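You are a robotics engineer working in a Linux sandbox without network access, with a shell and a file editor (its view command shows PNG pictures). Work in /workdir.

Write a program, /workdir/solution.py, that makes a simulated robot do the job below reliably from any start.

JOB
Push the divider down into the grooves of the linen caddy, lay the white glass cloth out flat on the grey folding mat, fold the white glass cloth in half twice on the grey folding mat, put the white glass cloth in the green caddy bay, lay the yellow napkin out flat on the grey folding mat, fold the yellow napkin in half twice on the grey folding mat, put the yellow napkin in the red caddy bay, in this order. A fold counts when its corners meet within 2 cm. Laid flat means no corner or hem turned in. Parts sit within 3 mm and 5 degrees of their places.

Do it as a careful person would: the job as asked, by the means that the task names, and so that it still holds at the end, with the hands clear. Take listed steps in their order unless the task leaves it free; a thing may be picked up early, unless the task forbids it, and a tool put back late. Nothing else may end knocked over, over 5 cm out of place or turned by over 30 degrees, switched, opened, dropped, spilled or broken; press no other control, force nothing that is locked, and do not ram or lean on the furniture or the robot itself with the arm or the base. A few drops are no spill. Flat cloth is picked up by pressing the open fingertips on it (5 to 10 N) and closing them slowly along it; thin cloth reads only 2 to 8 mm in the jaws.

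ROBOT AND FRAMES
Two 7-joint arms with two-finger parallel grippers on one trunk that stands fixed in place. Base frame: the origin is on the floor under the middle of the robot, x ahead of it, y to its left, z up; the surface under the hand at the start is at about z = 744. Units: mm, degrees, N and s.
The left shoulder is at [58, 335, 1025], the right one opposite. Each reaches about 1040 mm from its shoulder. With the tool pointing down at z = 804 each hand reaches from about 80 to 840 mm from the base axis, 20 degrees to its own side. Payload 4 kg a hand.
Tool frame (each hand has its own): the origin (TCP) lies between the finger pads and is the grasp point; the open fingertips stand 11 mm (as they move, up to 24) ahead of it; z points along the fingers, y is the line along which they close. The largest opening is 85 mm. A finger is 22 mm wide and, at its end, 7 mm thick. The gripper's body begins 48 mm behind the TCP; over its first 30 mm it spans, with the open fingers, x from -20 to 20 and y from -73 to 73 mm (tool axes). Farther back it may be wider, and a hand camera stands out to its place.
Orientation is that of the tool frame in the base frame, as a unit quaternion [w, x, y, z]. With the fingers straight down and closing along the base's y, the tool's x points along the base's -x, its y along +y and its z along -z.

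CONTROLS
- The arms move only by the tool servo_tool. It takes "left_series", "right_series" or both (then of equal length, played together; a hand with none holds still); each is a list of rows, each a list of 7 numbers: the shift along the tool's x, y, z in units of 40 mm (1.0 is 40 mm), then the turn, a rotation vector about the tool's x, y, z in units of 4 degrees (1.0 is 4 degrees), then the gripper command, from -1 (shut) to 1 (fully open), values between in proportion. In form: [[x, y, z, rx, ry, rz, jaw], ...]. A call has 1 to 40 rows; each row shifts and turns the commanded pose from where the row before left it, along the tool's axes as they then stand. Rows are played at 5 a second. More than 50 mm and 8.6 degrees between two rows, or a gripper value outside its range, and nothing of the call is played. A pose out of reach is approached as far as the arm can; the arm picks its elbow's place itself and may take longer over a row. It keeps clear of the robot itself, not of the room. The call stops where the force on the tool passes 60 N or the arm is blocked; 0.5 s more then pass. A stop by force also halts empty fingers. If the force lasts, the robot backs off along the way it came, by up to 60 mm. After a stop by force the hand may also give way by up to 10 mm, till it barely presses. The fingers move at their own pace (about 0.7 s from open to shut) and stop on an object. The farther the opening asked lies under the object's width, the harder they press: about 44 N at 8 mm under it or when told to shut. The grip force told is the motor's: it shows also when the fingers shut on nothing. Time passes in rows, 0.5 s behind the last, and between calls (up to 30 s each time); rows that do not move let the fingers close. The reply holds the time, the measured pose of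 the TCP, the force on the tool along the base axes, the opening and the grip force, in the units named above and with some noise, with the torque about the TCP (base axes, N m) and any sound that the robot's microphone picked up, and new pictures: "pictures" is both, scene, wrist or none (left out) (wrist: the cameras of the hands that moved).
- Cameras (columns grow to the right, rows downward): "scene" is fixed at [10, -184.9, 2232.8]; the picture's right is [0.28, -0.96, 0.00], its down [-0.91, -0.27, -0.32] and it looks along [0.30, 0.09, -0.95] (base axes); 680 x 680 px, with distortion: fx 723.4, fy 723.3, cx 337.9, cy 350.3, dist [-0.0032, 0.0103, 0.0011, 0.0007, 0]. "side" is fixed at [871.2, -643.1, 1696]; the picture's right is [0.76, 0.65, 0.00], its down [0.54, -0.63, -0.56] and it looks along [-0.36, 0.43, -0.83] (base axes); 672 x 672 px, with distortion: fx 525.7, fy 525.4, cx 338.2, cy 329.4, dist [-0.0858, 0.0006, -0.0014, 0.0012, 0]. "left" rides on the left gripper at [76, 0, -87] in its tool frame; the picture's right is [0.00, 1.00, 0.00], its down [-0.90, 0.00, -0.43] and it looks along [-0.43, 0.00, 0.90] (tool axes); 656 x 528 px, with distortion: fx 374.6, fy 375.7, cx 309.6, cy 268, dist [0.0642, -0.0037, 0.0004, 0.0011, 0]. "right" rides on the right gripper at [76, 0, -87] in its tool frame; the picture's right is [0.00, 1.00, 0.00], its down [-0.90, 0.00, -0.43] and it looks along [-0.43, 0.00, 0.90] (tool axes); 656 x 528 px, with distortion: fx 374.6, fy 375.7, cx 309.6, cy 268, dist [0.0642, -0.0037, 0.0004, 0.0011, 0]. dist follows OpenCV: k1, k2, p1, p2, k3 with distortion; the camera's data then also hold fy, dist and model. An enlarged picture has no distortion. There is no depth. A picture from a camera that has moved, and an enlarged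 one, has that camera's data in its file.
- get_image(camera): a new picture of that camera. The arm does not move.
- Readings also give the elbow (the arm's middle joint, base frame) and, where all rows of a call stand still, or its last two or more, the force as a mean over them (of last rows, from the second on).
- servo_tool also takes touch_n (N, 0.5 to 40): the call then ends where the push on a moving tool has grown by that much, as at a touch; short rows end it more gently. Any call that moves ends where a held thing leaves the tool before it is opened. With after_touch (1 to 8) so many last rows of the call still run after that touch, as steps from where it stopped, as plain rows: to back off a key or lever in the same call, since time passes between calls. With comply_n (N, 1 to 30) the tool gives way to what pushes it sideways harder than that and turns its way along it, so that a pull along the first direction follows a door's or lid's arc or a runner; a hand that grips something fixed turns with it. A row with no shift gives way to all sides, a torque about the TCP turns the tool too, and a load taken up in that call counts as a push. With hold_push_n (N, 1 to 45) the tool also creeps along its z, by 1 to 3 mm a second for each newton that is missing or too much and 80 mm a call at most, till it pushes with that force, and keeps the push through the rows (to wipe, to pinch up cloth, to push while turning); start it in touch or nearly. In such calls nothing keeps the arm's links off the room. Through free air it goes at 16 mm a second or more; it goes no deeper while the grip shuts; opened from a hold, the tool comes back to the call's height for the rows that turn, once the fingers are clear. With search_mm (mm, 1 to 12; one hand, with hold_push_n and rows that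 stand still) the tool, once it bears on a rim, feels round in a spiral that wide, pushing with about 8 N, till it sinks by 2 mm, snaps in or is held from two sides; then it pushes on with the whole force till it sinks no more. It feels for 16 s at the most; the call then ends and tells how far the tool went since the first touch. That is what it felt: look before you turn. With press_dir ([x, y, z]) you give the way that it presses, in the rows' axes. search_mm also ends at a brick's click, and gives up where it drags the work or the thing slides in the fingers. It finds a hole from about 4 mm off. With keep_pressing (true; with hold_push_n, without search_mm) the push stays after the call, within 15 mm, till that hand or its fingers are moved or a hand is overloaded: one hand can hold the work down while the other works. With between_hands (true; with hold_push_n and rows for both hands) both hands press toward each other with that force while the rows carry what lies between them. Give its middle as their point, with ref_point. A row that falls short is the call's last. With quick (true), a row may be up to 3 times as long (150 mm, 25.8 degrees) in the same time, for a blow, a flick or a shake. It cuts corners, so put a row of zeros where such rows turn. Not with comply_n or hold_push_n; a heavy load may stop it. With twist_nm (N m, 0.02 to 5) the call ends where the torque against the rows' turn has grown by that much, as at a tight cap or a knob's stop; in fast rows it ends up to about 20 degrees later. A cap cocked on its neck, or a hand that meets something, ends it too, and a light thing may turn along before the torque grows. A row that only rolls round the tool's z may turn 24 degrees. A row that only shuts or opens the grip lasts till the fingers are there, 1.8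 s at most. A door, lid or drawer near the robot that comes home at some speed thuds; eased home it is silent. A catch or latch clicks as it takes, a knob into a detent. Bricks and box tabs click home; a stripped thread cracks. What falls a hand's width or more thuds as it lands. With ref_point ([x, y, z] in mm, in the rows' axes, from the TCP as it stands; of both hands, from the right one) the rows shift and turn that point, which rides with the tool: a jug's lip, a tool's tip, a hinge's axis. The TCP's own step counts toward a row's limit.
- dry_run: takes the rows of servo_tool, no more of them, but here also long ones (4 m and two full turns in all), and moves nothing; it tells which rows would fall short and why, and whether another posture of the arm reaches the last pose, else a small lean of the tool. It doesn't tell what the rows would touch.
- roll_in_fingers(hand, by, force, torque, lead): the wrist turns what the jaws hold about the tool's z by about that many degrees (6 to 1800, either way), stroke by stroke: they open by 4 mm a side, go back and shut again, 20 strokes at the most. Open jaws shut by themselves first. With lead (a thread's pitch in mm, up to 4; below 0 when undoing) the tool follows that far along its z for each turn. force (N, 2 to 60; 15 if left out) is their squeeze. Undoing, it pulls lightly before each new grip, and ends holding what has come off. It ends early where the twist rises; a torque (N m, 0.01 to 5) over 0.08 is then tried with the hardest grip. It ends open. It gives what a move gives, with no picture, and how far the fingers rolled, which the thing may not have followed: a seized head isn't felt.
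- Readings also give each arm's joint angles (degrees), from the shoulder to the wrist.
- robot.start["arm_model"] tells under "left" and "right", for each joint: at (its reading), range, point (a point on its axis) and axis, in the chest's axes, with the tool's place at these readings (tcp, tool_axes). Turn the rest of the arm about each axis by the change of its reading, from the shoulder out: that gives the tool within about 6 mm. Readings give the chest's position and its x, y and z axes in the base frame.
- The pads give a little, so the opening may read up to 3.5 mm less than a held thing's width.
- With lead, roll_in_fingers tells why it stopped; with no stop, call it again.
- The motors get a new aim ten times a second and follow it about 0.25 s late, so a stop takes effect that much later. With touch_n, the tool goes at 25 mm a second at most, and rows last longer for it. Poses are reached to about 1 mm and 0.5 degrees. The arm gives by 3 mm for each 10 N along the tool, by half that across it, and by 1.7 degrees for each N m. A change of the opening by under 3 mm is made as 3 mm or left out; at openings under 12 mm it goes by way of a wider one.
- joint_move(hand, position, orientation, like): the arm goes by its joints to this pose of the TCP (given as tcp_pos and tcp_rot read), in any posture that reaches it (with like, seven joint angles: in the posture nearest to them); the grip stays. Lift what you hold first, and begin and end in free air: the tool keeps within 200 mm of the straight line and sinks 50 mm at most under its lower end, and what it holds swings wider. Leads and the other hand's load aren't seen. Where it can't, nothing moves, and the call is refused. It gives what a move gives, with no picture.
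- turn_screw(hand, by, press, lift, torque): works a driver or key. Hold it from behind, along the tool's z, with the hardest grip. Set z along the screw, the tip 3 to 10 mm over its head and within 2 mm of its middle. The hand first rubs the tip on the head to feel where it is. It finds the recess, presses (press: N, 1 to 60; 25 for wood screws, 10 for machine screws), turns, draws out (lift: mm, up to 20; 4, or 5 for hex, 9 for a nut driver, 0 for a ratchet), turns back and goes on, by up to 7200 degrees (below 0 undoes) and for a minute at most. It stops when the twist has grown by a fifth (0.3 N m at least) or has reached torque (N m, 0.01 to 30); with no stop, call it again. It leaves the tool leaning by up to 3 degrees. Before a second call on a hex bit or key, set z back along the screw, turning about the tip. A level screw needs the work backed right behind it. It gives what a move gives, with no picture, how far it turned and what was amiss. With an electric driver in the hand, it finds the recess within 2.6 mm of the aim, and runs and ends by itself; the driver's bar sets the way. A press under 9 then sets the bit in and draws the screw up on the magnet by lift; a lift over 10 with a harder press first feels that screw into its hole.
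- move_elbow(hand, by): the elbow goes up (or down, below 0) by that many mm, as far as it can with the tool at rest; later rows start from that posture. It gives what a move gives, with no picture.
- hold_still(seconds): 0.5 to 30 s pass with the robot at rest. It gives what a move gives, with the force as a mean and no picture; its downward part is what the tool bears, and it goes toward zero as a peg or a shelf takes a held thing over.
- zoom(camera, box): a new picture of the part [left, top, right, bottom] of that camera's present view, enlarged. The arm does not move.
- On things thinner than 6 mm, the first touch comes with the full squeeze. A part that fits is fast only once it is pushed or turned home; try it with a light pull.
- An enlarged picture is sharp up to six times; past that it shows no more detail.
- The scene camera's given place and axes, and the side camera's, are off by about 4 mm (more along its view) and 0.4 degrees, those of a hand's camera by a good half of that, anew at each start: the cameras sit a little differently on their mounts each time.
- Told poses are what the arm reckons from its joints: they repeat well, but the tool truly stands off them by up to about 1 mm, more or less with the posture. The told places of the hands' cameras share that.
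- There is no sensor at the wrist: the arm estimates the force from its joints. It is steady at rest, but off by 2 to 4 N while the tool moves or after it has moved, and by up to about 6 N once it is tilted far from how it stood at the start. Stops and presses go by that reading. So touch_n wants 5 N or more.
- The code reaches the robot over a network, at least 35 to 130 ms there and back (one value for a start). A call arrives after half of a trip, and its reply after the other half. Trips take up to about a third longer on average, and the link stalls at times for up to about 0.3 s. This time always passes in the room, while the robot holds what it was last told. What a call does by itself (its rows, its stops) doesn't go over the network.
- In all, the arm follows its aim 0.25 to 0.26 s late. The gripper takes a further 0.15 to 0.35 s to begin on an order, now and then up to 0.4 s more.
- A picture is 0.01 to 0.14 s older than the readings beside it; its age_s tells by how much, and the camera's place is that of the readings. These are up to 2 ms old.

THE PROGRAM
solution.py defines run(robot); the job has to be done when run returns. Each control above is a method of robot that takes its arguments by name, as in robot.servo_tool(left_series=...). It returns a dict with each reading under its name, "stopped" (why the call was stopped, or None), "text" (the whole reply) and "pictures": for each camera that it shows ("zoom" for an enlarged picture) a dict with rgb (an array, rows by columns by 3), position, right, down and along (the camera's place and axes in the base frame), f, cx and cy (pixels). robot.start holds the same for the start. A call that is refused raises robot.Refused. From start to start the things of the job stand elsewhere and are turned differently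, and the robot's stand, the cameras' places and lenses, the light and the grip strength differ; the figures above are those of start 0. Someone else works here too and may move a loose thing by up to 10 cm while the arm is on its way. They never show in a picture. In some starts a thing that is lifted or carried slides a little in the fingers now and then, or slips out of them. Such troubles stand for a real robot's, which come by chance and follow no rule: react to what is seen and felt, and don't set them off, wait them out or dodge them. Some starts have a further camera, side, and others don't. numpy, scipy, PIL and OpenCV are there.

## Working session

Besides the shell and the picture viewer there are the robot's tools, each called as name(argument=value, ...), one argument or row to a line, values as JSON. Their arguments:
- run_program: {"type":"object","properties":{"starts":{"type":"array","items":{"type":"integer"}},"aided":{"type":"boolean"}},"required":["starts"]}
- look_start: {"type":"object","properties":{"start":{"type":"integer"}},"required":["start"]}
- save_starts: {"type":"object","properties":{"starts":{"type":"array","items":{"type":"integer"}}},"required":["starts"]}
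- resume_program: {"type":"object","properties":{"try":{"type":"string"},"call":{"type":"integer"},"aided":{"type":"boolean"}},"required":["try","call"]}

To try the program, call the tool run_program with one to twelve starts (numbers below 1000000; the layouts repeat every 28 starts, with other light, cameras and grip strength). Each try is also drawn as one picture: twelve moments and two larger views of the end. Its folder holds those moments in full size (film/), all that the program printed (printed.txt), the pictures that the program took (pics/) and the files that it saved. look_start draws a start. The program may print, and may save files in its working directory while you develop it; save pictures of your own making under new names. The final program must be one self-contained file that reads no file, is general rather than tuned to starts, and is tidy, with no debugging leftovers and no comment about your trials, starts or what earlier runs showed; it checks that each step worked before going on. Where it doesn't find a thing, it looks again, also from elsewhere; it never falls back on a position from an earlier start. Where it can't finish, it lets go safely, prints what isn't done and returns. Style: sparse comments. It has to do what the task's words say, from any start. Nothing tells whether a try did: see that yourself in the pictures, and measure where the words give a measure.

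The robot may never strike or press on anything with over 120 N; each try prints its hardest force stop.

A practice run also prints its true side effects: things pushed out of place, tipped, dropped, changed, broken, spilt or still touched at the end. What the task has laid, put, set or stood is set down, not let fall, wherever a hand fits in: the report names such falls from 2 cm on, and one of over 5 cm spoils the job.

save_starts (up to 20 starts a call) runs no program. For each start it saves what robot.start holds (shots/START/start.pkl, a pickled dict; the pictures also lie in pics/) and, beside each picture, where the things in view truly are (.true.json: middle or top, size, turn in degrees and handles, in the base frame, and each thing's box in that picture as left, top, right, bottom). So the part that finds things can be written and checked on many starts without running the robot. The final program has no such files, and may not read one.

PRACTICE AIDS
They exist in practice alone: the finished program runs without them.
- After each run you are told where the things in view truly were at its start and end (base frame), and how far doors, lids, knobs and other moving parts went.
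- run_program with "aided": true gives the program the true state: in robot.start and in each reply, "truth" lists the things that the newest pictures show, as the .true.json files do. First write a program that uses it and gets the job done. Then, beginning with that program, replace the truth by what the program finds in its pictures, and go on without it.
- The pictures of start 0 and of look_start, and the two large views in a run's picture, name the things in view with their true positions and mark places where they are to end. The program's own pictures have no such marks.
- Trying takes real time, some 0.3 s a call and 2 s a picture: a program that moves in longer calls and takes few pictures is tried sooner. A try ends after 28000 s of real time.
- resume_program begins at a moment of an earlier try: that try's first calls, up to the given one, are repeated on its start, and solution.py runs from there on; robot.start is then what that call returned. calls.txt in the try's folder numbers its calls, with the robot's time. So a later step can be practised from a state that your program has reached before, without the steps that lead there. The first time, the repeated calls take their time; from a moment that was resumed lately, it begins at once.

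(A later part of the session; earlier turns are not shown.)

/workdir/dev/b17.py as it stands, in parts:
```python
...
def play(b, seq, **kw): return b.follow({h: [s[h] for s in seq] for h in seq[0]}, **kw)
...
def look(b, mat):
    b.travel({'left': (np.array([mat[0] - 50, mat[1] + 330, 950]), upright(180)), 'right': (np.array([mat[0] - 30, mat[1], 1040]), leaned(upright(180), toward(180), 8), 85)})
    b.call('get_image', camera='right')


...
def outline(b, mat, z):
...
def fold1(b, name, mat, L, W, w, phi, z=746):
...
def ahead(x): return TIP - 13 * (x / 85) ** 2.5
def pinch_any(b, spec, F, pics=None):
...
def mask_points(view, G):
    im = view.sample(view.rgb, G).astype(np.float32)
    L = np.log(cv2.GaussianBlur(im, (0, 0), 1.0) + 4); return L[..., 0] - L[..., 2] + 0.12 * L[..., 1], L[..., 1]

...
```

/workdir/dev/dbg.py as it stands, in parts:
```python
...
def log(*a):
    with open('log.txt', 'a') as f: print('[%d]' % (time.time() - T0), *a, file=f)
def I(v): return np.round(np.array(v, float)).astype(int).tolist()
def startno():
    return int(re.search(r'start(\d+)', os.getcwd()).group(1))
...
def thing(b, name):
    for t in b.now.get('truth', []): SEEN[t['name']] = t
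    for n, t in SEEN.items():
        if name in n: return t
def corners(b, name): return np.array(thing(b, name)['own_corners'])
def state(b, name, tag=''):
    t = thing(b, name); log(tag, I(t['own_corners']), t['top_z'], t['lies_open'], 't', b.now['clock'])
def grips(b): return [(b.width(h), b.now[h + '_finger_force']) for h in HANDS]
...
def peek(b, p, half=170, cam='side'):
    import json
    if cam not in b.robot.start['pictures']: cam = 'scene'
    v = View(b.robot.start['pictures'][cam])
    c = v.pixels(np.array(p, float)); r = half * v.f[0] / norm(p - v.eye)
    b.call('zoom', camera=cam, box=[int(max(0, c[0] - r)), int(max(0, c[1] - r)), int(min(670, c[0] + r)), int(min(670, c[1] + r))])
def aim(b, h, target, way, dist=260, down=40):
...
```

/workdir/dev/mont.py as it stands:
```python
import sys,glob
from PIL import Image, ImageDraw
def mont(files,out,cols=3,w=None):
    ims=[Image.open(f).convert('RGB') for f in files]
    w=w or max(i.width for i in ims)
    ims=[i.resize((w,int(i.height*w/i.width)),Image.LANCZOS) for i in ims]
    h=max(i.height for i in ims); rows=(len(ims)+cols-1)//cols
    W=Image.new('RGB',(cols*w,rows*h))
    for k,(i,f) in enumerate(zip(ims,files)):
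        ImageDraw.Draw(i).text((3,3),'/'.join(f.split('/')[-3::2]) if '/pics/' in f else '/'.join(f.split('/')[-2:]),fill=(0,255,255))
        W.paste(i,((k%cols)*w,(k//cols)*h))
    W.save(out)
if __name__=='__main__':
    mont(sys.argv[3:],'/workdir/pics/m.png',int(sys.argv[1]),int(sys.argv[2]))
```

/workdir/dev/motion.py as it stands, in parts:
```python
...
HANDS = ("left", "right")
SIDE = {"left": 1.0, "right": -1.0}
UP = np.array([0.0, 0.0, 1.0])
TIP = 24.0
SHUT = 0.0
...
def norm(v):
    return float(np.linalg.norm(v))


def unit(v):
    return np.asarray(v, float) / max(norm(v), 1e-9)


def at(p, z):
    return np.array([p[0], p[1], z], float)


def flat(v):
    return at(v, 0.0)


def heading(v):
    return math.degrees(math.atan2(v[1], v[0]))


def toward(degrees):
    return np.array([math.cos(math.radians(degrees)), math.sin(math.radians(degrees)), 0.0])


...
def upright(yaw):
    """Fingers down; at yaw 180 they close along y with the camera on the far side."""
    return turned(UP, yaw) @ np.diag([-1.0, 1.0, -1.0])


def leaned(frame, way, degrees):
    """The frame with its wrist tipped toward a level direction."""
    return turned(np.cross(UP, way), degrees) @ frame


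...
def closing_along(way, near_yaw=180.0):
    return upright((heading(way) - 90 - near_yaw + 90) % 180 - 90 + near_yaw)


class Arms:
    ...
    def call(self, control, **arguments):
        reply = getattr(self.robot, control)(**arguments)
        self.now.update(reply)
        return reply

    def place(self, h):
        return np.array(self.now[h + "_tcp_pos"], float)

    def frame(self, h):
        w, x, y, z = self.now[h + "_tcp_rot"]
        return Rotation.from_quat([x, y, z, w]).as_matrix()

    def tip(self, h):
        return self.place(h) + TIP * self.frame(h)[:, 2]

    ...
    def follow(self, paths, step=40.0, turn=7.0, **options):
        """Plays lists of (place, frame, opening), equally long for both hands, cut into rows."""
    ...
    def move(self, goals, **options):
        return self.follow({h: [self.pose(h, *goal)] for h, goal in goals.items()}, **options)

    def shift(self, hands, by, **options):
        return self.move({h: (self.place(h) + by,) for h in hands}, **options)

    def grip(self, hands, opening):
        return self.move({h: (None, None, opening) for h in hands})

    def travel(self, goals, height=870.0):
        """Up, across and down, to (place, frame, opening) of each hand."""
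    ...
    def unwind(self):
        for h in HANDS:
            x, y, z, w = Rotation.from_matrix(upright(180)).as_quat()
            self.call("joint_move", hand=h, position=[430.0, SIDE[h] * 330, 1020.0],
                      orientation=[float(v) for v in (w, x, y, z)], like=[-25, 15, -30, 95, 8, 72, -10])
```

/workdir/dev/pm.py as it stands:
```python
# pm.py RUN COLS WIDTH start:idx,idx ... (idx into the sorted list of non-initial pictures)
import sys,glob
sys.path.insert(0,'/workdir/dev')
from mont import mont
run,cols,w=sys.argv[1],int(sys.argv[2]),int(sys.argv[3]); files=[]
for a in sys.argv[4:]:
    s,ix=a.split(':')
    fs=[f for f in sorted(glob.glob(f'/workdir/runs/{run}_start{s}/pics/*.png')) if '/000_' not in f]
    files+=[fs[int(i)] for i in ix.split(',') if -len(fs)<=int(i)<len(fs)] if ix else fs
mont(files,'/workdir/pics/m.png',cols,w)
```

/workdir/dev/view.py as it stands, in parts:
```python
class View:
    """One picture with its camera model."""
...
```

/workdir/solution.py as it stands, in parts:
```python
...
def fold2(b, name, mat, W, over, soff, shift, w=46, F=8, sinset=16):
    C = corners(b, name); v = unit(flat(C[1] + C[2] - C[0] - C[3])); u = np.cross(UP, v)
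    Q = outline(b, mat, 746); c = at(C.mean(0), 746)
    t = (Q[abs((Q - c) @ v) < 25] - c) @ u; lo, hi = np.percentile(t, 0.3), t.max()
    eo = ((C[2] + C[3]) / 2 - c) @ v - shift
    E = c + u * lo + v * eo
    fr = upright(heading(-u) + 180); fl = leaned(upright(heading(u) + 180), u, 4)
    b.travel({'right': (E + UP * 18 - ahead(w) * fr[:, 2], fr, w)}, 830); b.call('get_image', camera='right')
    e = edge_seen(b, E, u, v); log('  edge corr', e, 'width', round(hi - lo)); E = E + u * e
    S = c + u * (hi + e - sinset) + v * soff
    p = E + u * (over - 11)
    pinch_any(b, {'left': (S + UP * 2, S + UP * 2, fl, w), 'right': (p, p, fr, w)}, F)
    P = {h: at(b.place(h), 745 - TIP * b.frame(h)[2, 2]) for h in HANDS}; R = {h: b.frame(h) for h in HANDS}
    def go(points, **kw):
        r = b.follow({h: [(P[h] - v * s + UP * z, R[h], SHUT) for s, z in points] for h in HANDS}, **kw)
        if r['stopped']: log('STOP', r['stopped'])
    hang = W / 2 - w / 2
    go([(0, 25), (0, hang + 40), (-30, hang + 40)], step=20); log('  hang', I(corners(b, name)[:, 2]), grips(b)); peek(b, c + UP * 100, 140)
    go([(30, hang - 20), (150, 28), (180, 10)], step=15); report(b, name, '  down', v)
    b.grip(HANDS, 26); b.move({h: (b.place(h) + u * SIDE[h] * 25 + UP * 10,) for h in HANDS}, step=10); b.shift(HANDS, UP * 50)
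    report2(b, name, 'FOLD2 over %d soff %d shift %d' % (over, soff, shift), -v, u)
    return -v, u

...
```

```bash
cd /workdir; cat > dev/e19.py <<'E'

def edge_seen(b, E, u, v):
    ts = np.arange(-14, 26, .5); G = E + u * ts[:, None, None] + v * np.arange(-12, 12, .5)[None, :, None]
    g = mask_points(View(b.now['pictures']['right']), G)[1].mean(1); e = ts[np.argmax(np.diff(g))]
    return e

def report2(b, name, tag, out, u):
    C = corners(b, name); G = (C - C.mean(0)) @ np.array([-out, -u]).T
    log(tag, 'a', I(G[:, 0]), 'b', I(G[:, 1]), 'spread', round(max(norm(p - q) for p in C for q in C)), I(C[:, 2]), thing(b, name)['top_z'], thing(b, name)['lies_open'])

def fold2(b, name, mat, W, over, soff, shift, mode, w=46, F=8, sinset=16):
    C = corners(b, name); v = unit(flat(C[1] + C[2] - C[0] - C[3])); u = np.cross(UP, v)
    Q = outline(b, mat, 746); c = at(C.mean(0), 746)
    t = (Q[abs((Q - c) @ v) < 25] - c) @ u; lo, hi = np.percentile(t, 0.3), t.max()
    eo = ((C[2] + C[3]) / 2 - c) @ v - shift
    E = c + u * lo + v * eo
    fr = upright(heading(-u) + 180); fl = leaned(upright(heading(u) + 180), u, 4)
    b.travel({'right': (E + UP * 18 - ahead(w) * fr[:, 2], fr, w)}, 830); b.call('get_image', camera='right')
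    e = edge_seen(b, E, u, v); log('  edge corr', e, 'width', round(hi - lo)); E = E + u * e
    S = c + u * (hi + e - sinset) + v * soff
    p = E + u * (over - 11)
    pinch_any(b, {'left': (S + UP * 2, S + UP * 2, fl, w), 'right': (p, p, fr, w)}, F)
    P = {h: at(b.tip(h), 745) for h in HANDS}; R = {h: b.frame(h) for h in HANDS}
    def go(points, **kw):
        def pose(h, s, z, lean=0):
            f = leaned(R[h], v, lean if h == 'right' else 0); return (P[h] + v * s + UP * z - TIP * f[:, 2], f, SHUT)
        r = b.follow({h: [pose(h, *q) for q in points] for h in HANDS}, **kw)
        if r['stopped']: log('STOP', r['stopped'])
    hang = W / 2 - w / 2; lean = 45 if mode == 'lean' else 0
    go([(0, 25), (0, hang + 40), (-170, hang + 40)], step=20); log('  hang', I(corners(b, name)[:, 2]), grips(b))
    go([(-110, hang - 20), (10, 28, lean), (40, 10, lean)], step=15); report2(b, name, '  down', v, u)
    b.grip(HANDS, 26)
    if mode == 'sweep': b.shift(HANDS, v * 22, step=6); report2(b, name, '  swept', v, u)
    b.move({h: (b.place(h) + u * SIDE[h] * 25 + UP * 10,) for h in HANDS}, step=10); b.shift(HANDS, UP * 50)
    report2(b, name, 'FOLD2 %s soff %d shift %d' % (mode, soff, shift), v, u)
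    return v, u

def carry(b, name, mat, out, u, inside, roll, bay, lean, H=62):
    B = np.array(thing(b, bay)['top']); d = toward(thing(b, 'linen')['yaw']); d = d * np.sign(d @ out)
    Q = outline(b, mat, 755); c = Q.mean(0)
    front = Q[(Q - c) @ out > 45]; t = (front - c) @ u
    mid = c + u * (t.min() + t.max()) / 2
    edge = mid + out * ((Q[abs((Q - mid) @ u) < 11] - mid) @ out).max()
    f0 = closing_along(out)
    b.move({'right': (at(edge, 900), f0), 'left': aim(b, 'left', at(edge, 780) + out * 100, toward(100), 400, 45)})
    w = inside + 8; f = leaned(f0, out, roll)
    pinch_any(b, {'right': (at(edge, 747) - out * (inside - w / 2) + UP * w / 2 * math.sin(math.radians(roll)), at(edge, 747) - out * inside, f, w)}, 8)
    report2(b, name, '  gripped', out, u)
    t0 = flat(b.tip('right')); t1 = flat(B) - d * 150; L = norm(t1 - t0)
    def over(p, way, z, a): g = leaned(closing_along(way), way, a); return {'right': (at(p, z) - TIP * g[:, 2], g, SHUT)}
    seq = []
    for s in np.linspace(0, 1, 11)[1:]:
        p = (2*s**3-3*s*s+1) * t0 + (s**3-2*s*s+s) * L * out + (3*s*s-2*s**3) * t1 + (s**3-s*s) * L * d
        dp = (6*s*s-6*s) * t0 + (3*s*s-4*s+1) * L * out + (6*s-6*s*s) * t1 + (3*s*s-2*s) * L * d
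        way = unit(unit(dp) + out * (1 - s) + d * s)
        seq.append(over(p, way, 755 + (H - 10) * s, lean * min(1, 3 * s)))
    play(b, seq, step=15); u1 = np.cross(UP, d); report2(b, name, '  drag', d, u1); b.call('get_image', camera='left')
    r = play(b, [over(B - d * 30, d, 745 + H, lean), over(B + d * 55, d, 790, 0), over(B + d * 70, d, 762, 0)], step=15)
    report2(b, name, '  in', d, u1); log('   ', grips(b)[1], r['stopped'])
    b.move({'right': (b.place('right') + d * 4 + UP * 2, None, 26)}, step=3)
    b.shift(['right'], UP * 60)
    report2(b, name, 'END %s %d %d lean %d' % (bay, inside, roll, lean), d, u1)
    b.move({'right': (at(B - X * 60, 960), upright(180), 85)}, pictures='wrist')

def run(robot):
    b = Arms(robot); k = startno() // 28 % 6
    mat = np.array(thing(b, 'mat')['top'])
    b.unwind()
    fold1(b, 'white', mat, 280, 360, 46, 10, 742)
    look(b, mat)
    out, u = fold2(b, 'white', mat, 360, 7.5, -3, 2, ['plain', 'lean', 'sweep'][k // 2])
    look(b, mat)
    carry(b, 'white', mat, out, u, [30, 42, 42, 30, 30, 42][k], 5, ['green', 'red'][k % 2], 20)
E
cat dev/motion.py dev/view.py dev/dbg.py dev/b17.py dev/e19.py > solution.py; python3 -c "import solution"
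```

```text
(no output)
```

run_program(
  starts=[11,39,67,95,123,151],
  aided=true,
)

```text
start 11: the program ran to its end; ended at 120 s after 41 calls; force stops 0; side effects: none; picture: runs/024_start11/film.png
truly, at the start (base frame, mm): linen caddy middle [528.0, -486.0, 761.0], turned -80.0 degrees; divider middle [715.0, -19.0, 781.0], turned -75.0 degrees; white glass cloth middle [453.0, 321.0, 741.0], its own corners [[297.0, 499.0, 741.0], [320.0, 139.0, 741.0], [600.0, 148.0, 741.0], [576.0, 509.0, 741.0]], 100% lying open; grey folding mat top [485.0, -95.0, 744.0], turned -90.0 degrees; green caddy bay top [429.0, -503.0, 747.0], turned -80.0 degrees; yellow napkin middle [661.0, 326.0, 740.0], its own corners [[515.0, 493.0, 741.0], [495.0, 192.0, 741.0], [798.0, 166.0, 741.0], [817.0, 468.0, 742.0]], 100% lying open; red caddy bay top [626.0, -469.0, 747.0], turned -80.0 degrees; slotted rest middle [715.0, -19.0, 752.0], turned -75.0 degrees
truly, at the end (base frame, mm): linen caddy middle [528.0, -486.0, 761.0], turned -80.0 degrees; divider middle [715.0, -19.0, 781.0], turned -75.0 degrees; white glass cloth middle [442.0, -510.0, 754.0], its own corners [[379.0, -410.0, 748.0], [373.0, -457.0, 748.0], [374.0, -425.0, 748.0], [374.0, -425.0, 750.0]], 26% lying open; grey folding mat top [485.0, -95.0, 744.0], turned -90.0 degrees; green caddy bay top [429.0, -503.0, 747.0], turned -80.0 degrees; yellow napkin middle [661.0, 326.0, 740.0], its own corners [[515.0, 493.0, 741.0], [495.0, 192.0, 741.0], [798.0, 166.0, 741.0], [817.0, 468.0, 742.0]], 100% lying open; red caddy bay top [626.0, -469.0, 747.0], turned -80.0 degrees; slotted rest middle [715.0, -19.0, 752.0], turned -75.0 degrees

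start 39: the program ran to its end; ended at 117 s after 41 calls; force stops 0; side effects: none; picture: runs/024_start39/film.png
truly, at the start (base frame, mm): linen caddy middle [528.0, -486.0, 761.0], turned -80.0 degrees; divider middle [715.0, -19.0, 781.0], turned -75.0 degrees; white glass cloth middle [453.0, 321.0, 741.0], its own corners [[297.0, 499.0, 741.0], [320.0, 139.0, 741.0], [600.0, 148.0, 741.0], [576.0, 509.0, 741.0]], 100% lying open; grey folding mat top [485.0, -95.0, 744.0], turned -90.0 degrees; green caddy bay top [429.0, -503.0, 747.0], turned -80.0 degrees; yellow napkin middle [661.0, 326.0, 740.0], its own corners [[515.0, 493.0, 741.0], [495.0, 192.0, 741.0], [798.0, 166.0, 741.0], [817.0, 468.0, 742.0]], 100% lying open; red caddy bay top [626.0, -469.0, 747.0], turned -80.0 degrees; slotted rest middle [715.0, -19.0, 752.0], turned -75.0 degrees
truly, at the end (base frame, mm): linen caddy middle [528.0, -486.0, 761.0], turned -80.0 degrees; divider middle [715.0, -19.0, 781.0], turned -75.0 degrees; white glass cloth middle [621.0, -484.0, 751.0], its own corners [[513.0, -437.0, 747.0], [554.0, -406.0, 748.0], [552.0, -408.0, 750.0], [534.0, -413.0, 748.0]], 30% lying open; grey folding mat top [485.0, -95.0, 744.0], turned -90.0 degrees; green caddy bay top [429.0, -503.0, 747.0], turned -80.0 degrees; yellow napkin middle [661.0, 326.0, 740.0], its own corners [[515.0, 493.0, 741.0], [495.0, 192.0, 741.0], [798.0, 166.0, 741.0], [817.0, 468.0, 742.0]], 100% lying open; red caddy bay top [626.0, -469.0, 747.0], turned -80.0 degrees; leaflet middle [864.0, -378.0, 873.0], turned -91.0 degrees; slotted rest middle [715.0, -19.0, 752.0], turned -75.0 degrees

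start 67: the program ran to its end; ended at 116 s after 41 calls; force stops 0; side effects: none; picture: runs/024_start67/film.png
truly, at the start (base frame, mm): linen caddy middle [528.0, -486.0, 761.0], turned -80.0 degrees; divider middle [715.0, -19.0, 781.0], turned -75.0 degrees; white glass cloth middle [453.0, 321.0, 741.0], its own corners [[297.0, 499.0, 741.0], [320.0, 139.0, 741.0], [600.0, 148.0, 741.0], [576.0, 509.0, 741.0]], 100% lying open; grey folding mat top [485.0, -95.0, 744.0], turned -90.0 degrees; green caddy bay top [429.0, -503.0, 747.0], turned -80.0 degrees; yellow napkin middle [661.0, 326.0, 740.0], its own corners [[515.0, 493.0, 741.0], [495.0, 192.0, 741.0], [798.0, 166.0, 741.0], [817.0, 468.0, 742.0]], 100% lying open; red caddy bay top [626.0, -469.0, 747.0], turned -80.0 degrees; slotted rest middle [715.0, -19.0, 752.0], turned -75.0 degrees
truly, at the end (base frame, mm): linen caddy middle [528.0, -486.0, 761.0], turned -80.0 degrees; divider middle [715.0, -19.0, 781.0], turned -75.0 degrees; white glass cloth middle [430.0, -517.0, 753.0], its own corners [[329.0, -443.0, 748.0], [368.0, -443.0, 748.0], [364.0, -451.0, 749.0], [347.0, -440.0, 748.0]], 29% lying open; grey folding mat top [485.0, -95.0, 744.0], turned -90.0 degrees; green caddy bay top [429.0, -503.0, 747.0], turned -80.0 degrees; yellow napkin middle [661.0, 326.0, 740.0], its own corners [[515.0, 493.0, 741.0], [495.0, 192.0, 741.0], [798.0, 166.0, 741.0], [817.0, 468.0, 742.0]], 100% lying open; red caddy bay top [626.0, -469.0, 747.0], turned -80.0 degrees; slotted rest middle [715.0, -19.0, 752.0], turned -75.0 degrees

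start 95: the program ran to its end; ended at 121 s after 41 calls; force stops 0; side effects: none; picture: runs/024_start95/film.png
truly, at the start (base frame, mm): linen caddy middle [528.0, -486.0, 761.0], turned -80.0 degrees; divider middle [715.0, -19.0, 781.0], turned -75.0 degrees; white glass cloth middle [453.0, 321.0, 741.0], its own corners [[297.0, 499.0, 741.0], [320.0, 139.0, 741.0], [600.0, 148.0, 741.0], [576.0, 509.0, 741.0]], 100% lying open; grey folding mat top [485.0, -95.0, 744.0], turned -90.0 degrees; green caddy bay top [429.0, -503.0, 747.0], turned -80.0 degrees; yellow napkin middle [661.0, 326.0, 740.0], its own corners [[515.0, 493.0, 741.0], [495.0, 192.0, 741.0], [798.0, 166.0, 741.0], [817.0, 468.0, 742.0]], 100% lying open; red caddy bay top [626.0, -469.0, 747.0], turned -80.0 degrees; slotted rest middle [715.0, -19.0, 752.0], turned -75.0 degrees
truly, at the end (base frame, mm): linen caddy middle [528.0, -486.0, 761.0], turned -80.0 degrees; divider middle [715.0, -19.0, 781.0], turned -75.0 degrees; white glass cloth middle [625.0, -470.0, 752.0], its own corners [[534.0, -392.0, 748.0], [549.0, -408.0, 748.0], [560.0, -388.0, 748.0], [548.0, -389.0, 749.0]], 28% lying open; grey folding mat top [485.0, -95.0, 744.0], turned -90.0 degrees; green caddy bay top [429.0, -503.0, 747.0], turned -80.0 degrees; yellow napkin middle [660.0, 326.0, 740.0], its own corners [[515.0, 493.0, 741.0], [495.0, 192.0, 741.0], [798.0, 166.0, 741.0], [817.0, 468.0, 742.0]], 100% lying open; red caddy bay top [626.0, -469.0, 747.0], turned -80.0 degrees; leaflet middle [864.0, -378.0, 873.0], turned -91.0 degrees; slotted rest middle [715.0, -19.0, 752.0], turned -75.0 degrees

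start 123: the program ran to its end; ended at 119 s after 42 calls; force stops 0; side effects: none; picture: runs/024_start123/film.png
truly, at the start (base frame, mm): linen caddy middle [528.0, -486.0, 761.0], turned -80.0 degrees; divider middle [715.0, -19.0, 781.0], turned -75.0 degrees; white glass cloth middle [453.0, 321.0, 741.0], its own corners [[297.0, 499.0, 741.0], [320.0, 139.0, 741.0], [600.0, 148.0, 741.0], [576.0, 509.0, 741.0]], 100% lying open; grey folding mat top [485.0, -95.0, 744.0], turned -90.0 degrees; green caddy bay top [429.0, -503.0, 747.0], turned -80.0 degrees; yellow napkin middle [661.0, 326.0, 740.0], its own corners [[515.0, 493.0, 741.0], [495.0, 192.0, 741.0], [798.0, 166.0, 741.0], [817.0, 468.0, 742.0]], 100% lying open; red caddy bay top [626.0, -469.0, 747.0], turned -80.0 degrees; leaflet middle [864.0, -378.0, 873.0], turned -91.0 degrees; slotted rest middle [715.0, -19.0, 752.0], turned -75.0 degrees
truly, at the end (base frame, mm): linen caddy middle [528.0, -486.0, 761.0], turned -80.0 degrees; divider middle [715.0, -19.0, 781.0], turned -75.0 degrees; white glass cloth middle [436.0, -518.0, 754.0], its own corners [[376.0, -429.0, 750.0], [355.0, -455.0, 748.0], [367.0, -436.0, 749.0], [366.0, -435.0, 751.0]], 25% lying open; grey folding mat top [485.0, -95.0, 744.0], turned -90.0 degrees; green caddy bay top [429.0, -503.0, 747.0], turned -80.0 degrees; yellow napkin middle [661.0, 326.0, 740.0], its own corners [[515.0, 493.0, 741.0], [495.0, 192.0, 741.0], [798.0, 166.0, 741.0], [817.0, 468.0, 742.0]], 100% lying open; red caddy bay top [626.0, -469.0, 747.0], turned -80.0 degrees; slotted rest middle [715.0, -19.0, 752.0], turned -75.0 degrees

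start 151: the program ran to its end; ended at 124 s after 42 calls; force stops 0; side effects: none; picture: runs/024_start151/film.png
truly, at the start (base frame, mm): linen caddy middle [528.0, -486.0, 761.0], turned -80.0 degrees; divider middle [715.0, -19.0, 781.0], turned -75.0 degrees; white glass cloth middle [453.0, 321.0, 741.0], its own corners [[297.0, 499.0, 741.0], [320.0, 139.0, 741.0], [600.0, 148.0, 741.0], [576.0, 509.0, 741.0]], 100% lying open; grey folding mat top [485.0, -95.0, 744.0], turned -90.0 degrees; green caddy bay top [429.0, -503.0, 747.0], turned -80.0 degrees; yellow napkin middle [661.0, 326.0, 740.0], its own corners [[515.0, 493.0, 741.0], [495.0, 192.0, 741.0], [798.0, 166.0, 741.0], [817.0, 468.0, 742.0]], 100% lying open; red caddy bay top [626.0, -469.0, 747.0], turned -80.0 degrees; slotted rest middle [715.0, -19.0, 752.0], turned -75.0 degrees; leaflet middle [864.0, -378.0, 873.0], turned -91.0 degrees
truly, at the end (base frame, mm): linen caddy middle [528.0, -486.0, 761.0], turned -80.0 degrees; divider middle [715.0, -19.0, 781.0], turned -75.0 degrees; white glass cloth middle [627.0, -476.0, 752.0], its own corners [[539.0, -402.0, 750.0], [546.0, -415.0, 748.0], [555.0, -395.0, 748.0], [551.0, -399.0, 751.0]], 27% lying open; grey folding mat top [485.0, -95.0, 744.0], turned -90.0 degrees; green caddy bay top [429.0, -503.0, 747.0], turned -80.0 degrees; yellow napkin middle [661.0, 326.0, 740.0], its own corners [[515.0, 493.0, 741.0], [495.0, 192.0, 741.0], [798.0, 166.0, 741.0], [817.0, 468.0, 742.0]], 100% lying open; red caddy bay top [626.0, -469.0, 747.0], turned -80.0 degrees; leaflet middle [864.0, -378.0, 873.0], turned -91.0 degrees; slotted rest middle [715.0, -19.0, 752.0], turned -75.0 degrees
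```

```bash
cd /workdir; for s in 11 39 67 95 123 151; do echo == $s; grep -A30 FOLD1 runs/024_start$s/log.txt | grep -v err; done; python3 dev/pm.py 024 6 330 11:2,3,4 39:2,3,4 67:2,3,4 95:2,3,4 123:2,3,4 151:2,3,4
```

```text
== 11
[110] FOLD1 46 gaps [8, -9, 0] [6, -9, -2] sides [362, 11, 361, 12] 760.0 0.53
[124]   edge corr 5.0 width 145
[175]   pinch [(3.5, 27.4, 747), (3.2, 5.3, 745)] 790.0
[194]   hang [766, 789, 771, 775] [(3.2, 26.8), (2.7, 3.5)]
[215]   down a [32, -34, -2, 4] b [-25, 16, 5, 5] spread 78 [745, 745, 745, 747] 778.0 0.27
[225] FOLD2 plain soff -3 shift 2 a [31, -34, -2, 4] b [-22, 15, 4, 4] spread 75 [745, 745, 745, 747] 785.0 0.28
[273]   pinch [(6.8, 11.4, 747)] 786.0
[273]   gripped a [29, -34, 0, 5] b [-20, 14, 3, 3] spread 72 [745, 745, 745, 747] 786.0 0.25
[299]   drag a [18, -28, 3, 6] b [-19, 16, 2, 1] spread 57 [745, 745, 745, 747] 830.0 0.22
[327]   in a [18, -27, 5, 4] b [-7, 7, 0, 0] spread 47 [748, 748, 748, 750] 796.0 0.24
[327]     (2.7, 26.7) None
[336] END green 30 5 lean 20 a [18, -27, 4, 4] b [-7, 7, 0, 0] spread 47 [748, 748, 748, 750] 796.0 0.26
== 39
[112] FOLD1 46 gaps [9, -11, 0] [5, -9, -2] sides [362, 10, 359, 14] 759.0 0.53
[126]   edge corr -3.5 width 144
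[160]   pinch [(8.4, 15.0, 746), (1.9, 23.3, 746)] 777.0
[185]   hang [775, 775, 769, 774] [(3.0, 2.6), (1.9, 22.6)]
[208]   down a [5, -4, -1, 0] b [14, -12, -9, 8] spread 27 [745, 745, 746, 745] 787.0 0.27
[218] FOLD2 plain soff -3 shift 2 a [5, -4, -1, 0] b [16, -13, -10, 7] spread 30 [745, 745, 746, 745] 769.0 0.29
[263]   pinch [(8.4, 11.3, 748)] 778.0
[263]   gripped a [-1, -2, 1, 3] b [18, -13, -11, 6] spread 31 [745, 745, 746, 745] 778.0 0.26
[288]   drag a [-17, 7, 7, 3] b [22, -14, -12, 5] spread 43 [745, 745, 746, 745] 831.0 0.24
[314]   in a [-17, 7, 5, 4] b [28, -17, -14, 3] spread 51 [747, 748, 750, 748] 795.0 0.26
[314]     (4.9, 4.0) None
[324] END red 42 5 lean 20 a [-16, 7, 5, 4] b [29, -17, -15, 4] spread 51 [747, 748, 750, 748] 770.0 0.3
== 67
[115] FOLD1 46 gaps [8, -12, 0] [6, -7, -2] sides [362, 9, 357, 14] 759.0 0.53
[128]   edge corr -4.5 width 144
[169]   pinch [(8.4, 17.6, 746), (2.5, 9.9, 746)] 775.0
[190]   hang [774, 776, 772, 774] [(1.9, 31.3), (2.5, 9.3)]
[212]   down a [14, -11, -11, 8] b [17, -11, -11, 6] spread 38 [745, 745, 746, 745] 779.0 0.28
[229] FOLD2 lean soff -3 shift 2 a [15, -12, -11, 7] b [17, -12, -12, 6] spread 40 [745, 745, 746, 745] 771.0 0.29
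[268]   pinch [(4.0, 31.8, 747)] 781.0
[268]   gripped a [13, -12, -10, 9] b [19, -12, -12, 5] spread 40 [745, 745, 746, 745] 781.0 0.26
[291]   drag a [10, -6, -10, 6] b [18, -14, -9, 5] spread 36 [743, 745, 746, 745] 831.0 0.24
[316]   in a [6, -2, -9, 6] b [22, -16, -10, 5] spread 39 [748, 748, 749, 748] 792.0 0.26
[316]     (3.7, 31.7) None
[326] END green 42 5 lean 20 a [5, -2, -9, 5] b [22, -16, -11, 4] spread 39 [748, 748, 749, 748] 775.0 0.29
== 95
[111] FOLD1 46 gaps [8, -10, 0] [5, -8, -2] sides [362, 10, 360, 13] 759.0 0.53
[124]   edge corr -5.5 width 144
[169]   pinch [(7.2, 24.2, 747), (2.9, 7.6, 745)] 778.0
[192]   hang [771, 791, 773, 775] [(2.4, 6.4), (2.4, 6.5)]
[216]   down a [15, -22, 1, 6] b [7, 3, -12, 2] spread 36 [745, 745, 745, 745] 779.0 0.26
[228] FOLD2 lean soff -3 shift 2 a [14, -22, 1, 6] b [7, 3, -12, 1] spread 36 [745, 745, 745, 745] 774.0 0.27
[290]   pinch [(6.7, 11.0, 746)] 775.0
[290]   gripped a [13, -21, 2, 6] b [7, 3, -12, 2] spread 34 [745, 745, 745, 745] 775.0 0.26
[314]   drag a [4, -16, 6, 6] b [12, 0, -12, 1] spread 24 [745, 745, 745, 746] 824.0 0.23
[338]   in a [5, -14, 4, 5] b [13, 1, -13, -1] spread 26 [748, 748, 748, 749] 787.0 0.26
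[338]     (2.9, 35.1) None
[345] END red 30 5 lean 20 a [5, -14, 4, 5] b [13, 1, -13, -1] spread 26 [748, 748, 748, 749] 777.0 0.28
== 123
[126] FOLD1 46 gaps [3, -15, 0] [6, -11, -2] sides [362, 13, 358, 15] 759.0 0.54
[140]   edge corr -1.5 width 143
[185]   pinch [(7.6, 19.7, 747), (2.8, 3.1, 746)] 779.0
[206]   hang [768, 789, 774, 775] [(4.0, 9.1), (2.8, 2.7)]
[226]   down a [16, -25, 2, 8] b [-17, 16, 1, 1] spread 53 [745, 745, 745, 746] 783.0 0.25
[236]   swept a [16, -24, 2, 7] b [-20, 18, 1, 1] spread 55 [745, 745, 745, 746] 786.0 0.26
[241] FOLD2 sweep soff -3 shift 2 a [16, -24, 1, 7] b [-20, 18, 1, 1] spread 56 [745, 745, 745, 746] 782.0 0.26
[274]   pinch [(6.4, 18.2, 748)] 786.0
[274]   gripped a [16, -24, 2, 7] b [-19, 17, 1, 1] spread 54 [745, 745, 745, 747] 786.0 0.24
[297]   drag a [5, -14, 3, 6] b [-17, 17, 0, 0] spread 39 [746, 745, 746, 747] 827.0 0.22
[322]   in a [7, -14, 2, 5] b [-11, 13, -2, -1] spread 32 [750, 748, 749, 751] 786.0 0.23
[322]     (3.2, 26.5) None
[332] END green 30 5 lean 20 a [8, -14, 3, 4] b [-12, 14, -1, -1] spread 33 [750, 748, 749, 751] 784.0 0.25
== 151
[125] FOLD1 46 gaps [7, -10, 0] [6, -9, -2] sides [362, 11, 360, 12] 759.0 0.54
[138]   edge corr 0.0 width 145
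[185]   pinch [(8.0, 22.1, 747), (3.2, 3.4, 745)] 774.0
[215]   hang [768, 793, 771, 774] [(2.7, 10.1), (2.7, 2.4)]
[238]   down a [13, -24, 5, 6] b [-1, 11, -7, -3] spread 39 [746, 745, 745, 747] 780.0 0.26
[248]   swept a [13, -24, 5, 6] b [-1, 11, -7, -3] spread 39 [746, 745, 745, 747] 779.0 0.28
[252] FOLD2 sweep soff -3 shift 2 a [13, -24, 5, 6] b [-1, 11, -7, -3] spread 39 [746, 745, 745, 747] 779.0 0.28
[286]   pinch [(12.8, 19.9, 747)] 780.0
[286]   gripped a [11, -23, 6, 6] b [0, 11, -8, -4] spread 36 [747, 745, 745, 747] 780.0 0.25
[307]   drag a [0, -13, 9, 4] b [8, 2, -7, -2] spread 24 [747, 745, 746, 747] 829.0 0.23
[328]   in a [2, -12, 6, 3] b [8, 4, -8, -4] spread 22 [750, 748, 748, 751] 789.0 0.25
[328]     (12.1, 18.3) None
[338] END red 42 5 lean 20 a [2, -12, 6, 3] b [8, 4, -8, -4] spread 22 [749, 748, 748, 750] 780.0 0.27
```

View /workdir/pics/m.png

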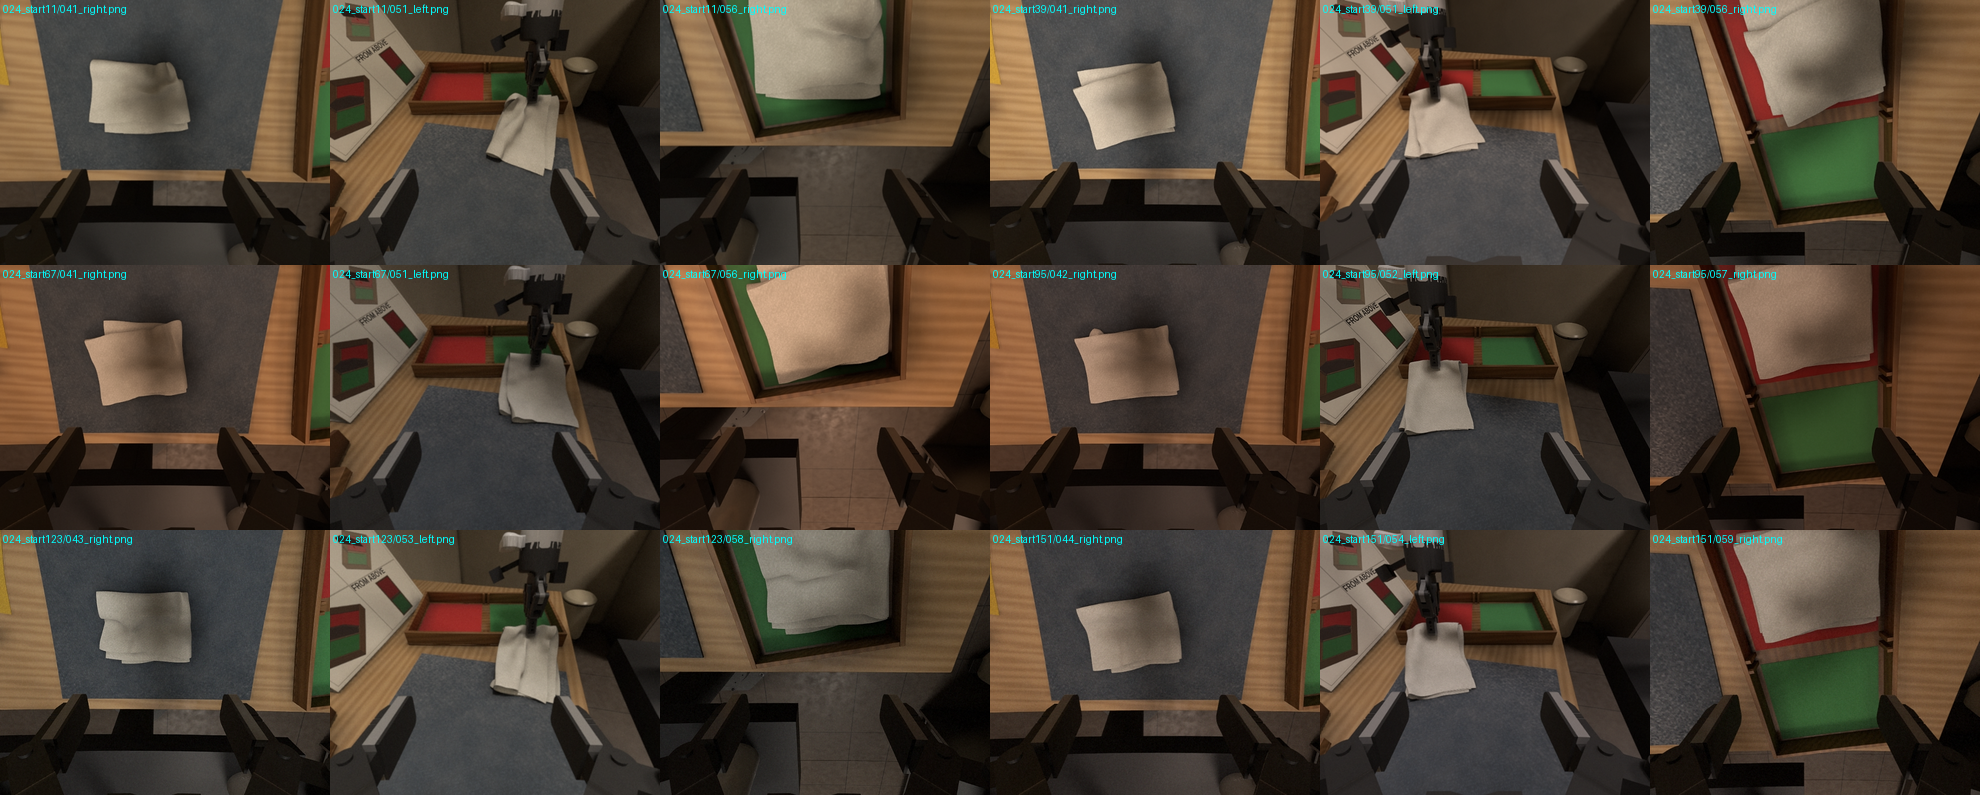

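```bash
cd /workdir
python3 - <<'E'
s=open('dev/e19.py').read()
s=s[:s.index('def run(robot)')]
s=s.replace("S = c + u * (hi + e - sinset) + v * soff","S = c + u * (hi + e - sinset) + v * soff")
s=s.replace("'FOLD2 %s soff %d shift %d' % (mode, soff, shift)","'FOLD2 sinset %d soff %d shift %.1f' % (sinset, soff, shift)")
s=s.replace("fl = leaned(upright(heading(u) + 180), u, 4)","fl = leaned(upright(heading(u) + 180), u, 4 if sinset < 30 else 8)")
s=s.replace("    eo = ((C[2] + C[3]) / 2 - c) @ v - shift\n","    shift = (C[2] + C[3] - C[0] - C[1]) @ v / 4\n    eo = ((C[2] + C[3]) / 2 - c) @ v - shift\n")
s+='''
def gaps(b, name, tag):
    C = corners(b, name); v = unit(flat(C[1] + C[2] - C[0] - C[3])); u = np.cross(UP, v); M = np.array([u, v]).T
    log(tag, 'L', I((C[3] - C[0]) @ M), 'R', I((C[2] - C[1]) @ M), I(C[2]), I(C[3]), thing(b, name)['top_z'])

def slide(b, moves, F=8):
    b.travel({h: (at(p, 775 + TIP), closing_along(d), SHUT) for h, (p, d) in moves.items()}, 810)
    b.move({h: (at(p, 750 + TIP),) for h, (p, d) in moves.items()})
    b.follow({h: [b.pose(h)] * 4 for h in moves}, hold_push_n=F)
    b.move({h: (b.place(h) + d,) for h, (p, d) in moves.items()}, step=4, hold_push_n=F); b.shift(moves, UP * 30)

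def run(robot):
    b = Arms(robot); k = startno() // 28 % 6
    mat = np.array(thing(b, 'mat')['top'])
    b.unwind()
    fold1(b, 'white', mat, 280, 360, 46, 14, 742)
    gaps(b, 'white', 'before')
    C = corners(b, 'white'); v = unit(flat(C[1] + C[2] - C[0] - C[3])); u = np.cross(UP, v)
    s = [10, 14][k % 2]
    slide(b, {'right': (C[1] + u * 95 - v * 25, u * s)})
    gaps(b, 'white', 'after %d' % s)
    look(b, mat)
    out, u = fold2(b, 'white', mat, 360, 7.5, 1, 2, 'plain', sinset=[16, 30, 42][k // 2])
    look(b, mat)
    carry(b, 'white', mat, out, u, [22, 28][k % 2], 5, ['green', 'red'][k % 2], 0)
'''
open('dev/e20.py','w').write(s)
E
cat dev/motion.py dev/view.py dev/dbg.py dev/b17.py dev/e20.py > solution.py; python3 -c "import solution"
```

```text
(no output)
```

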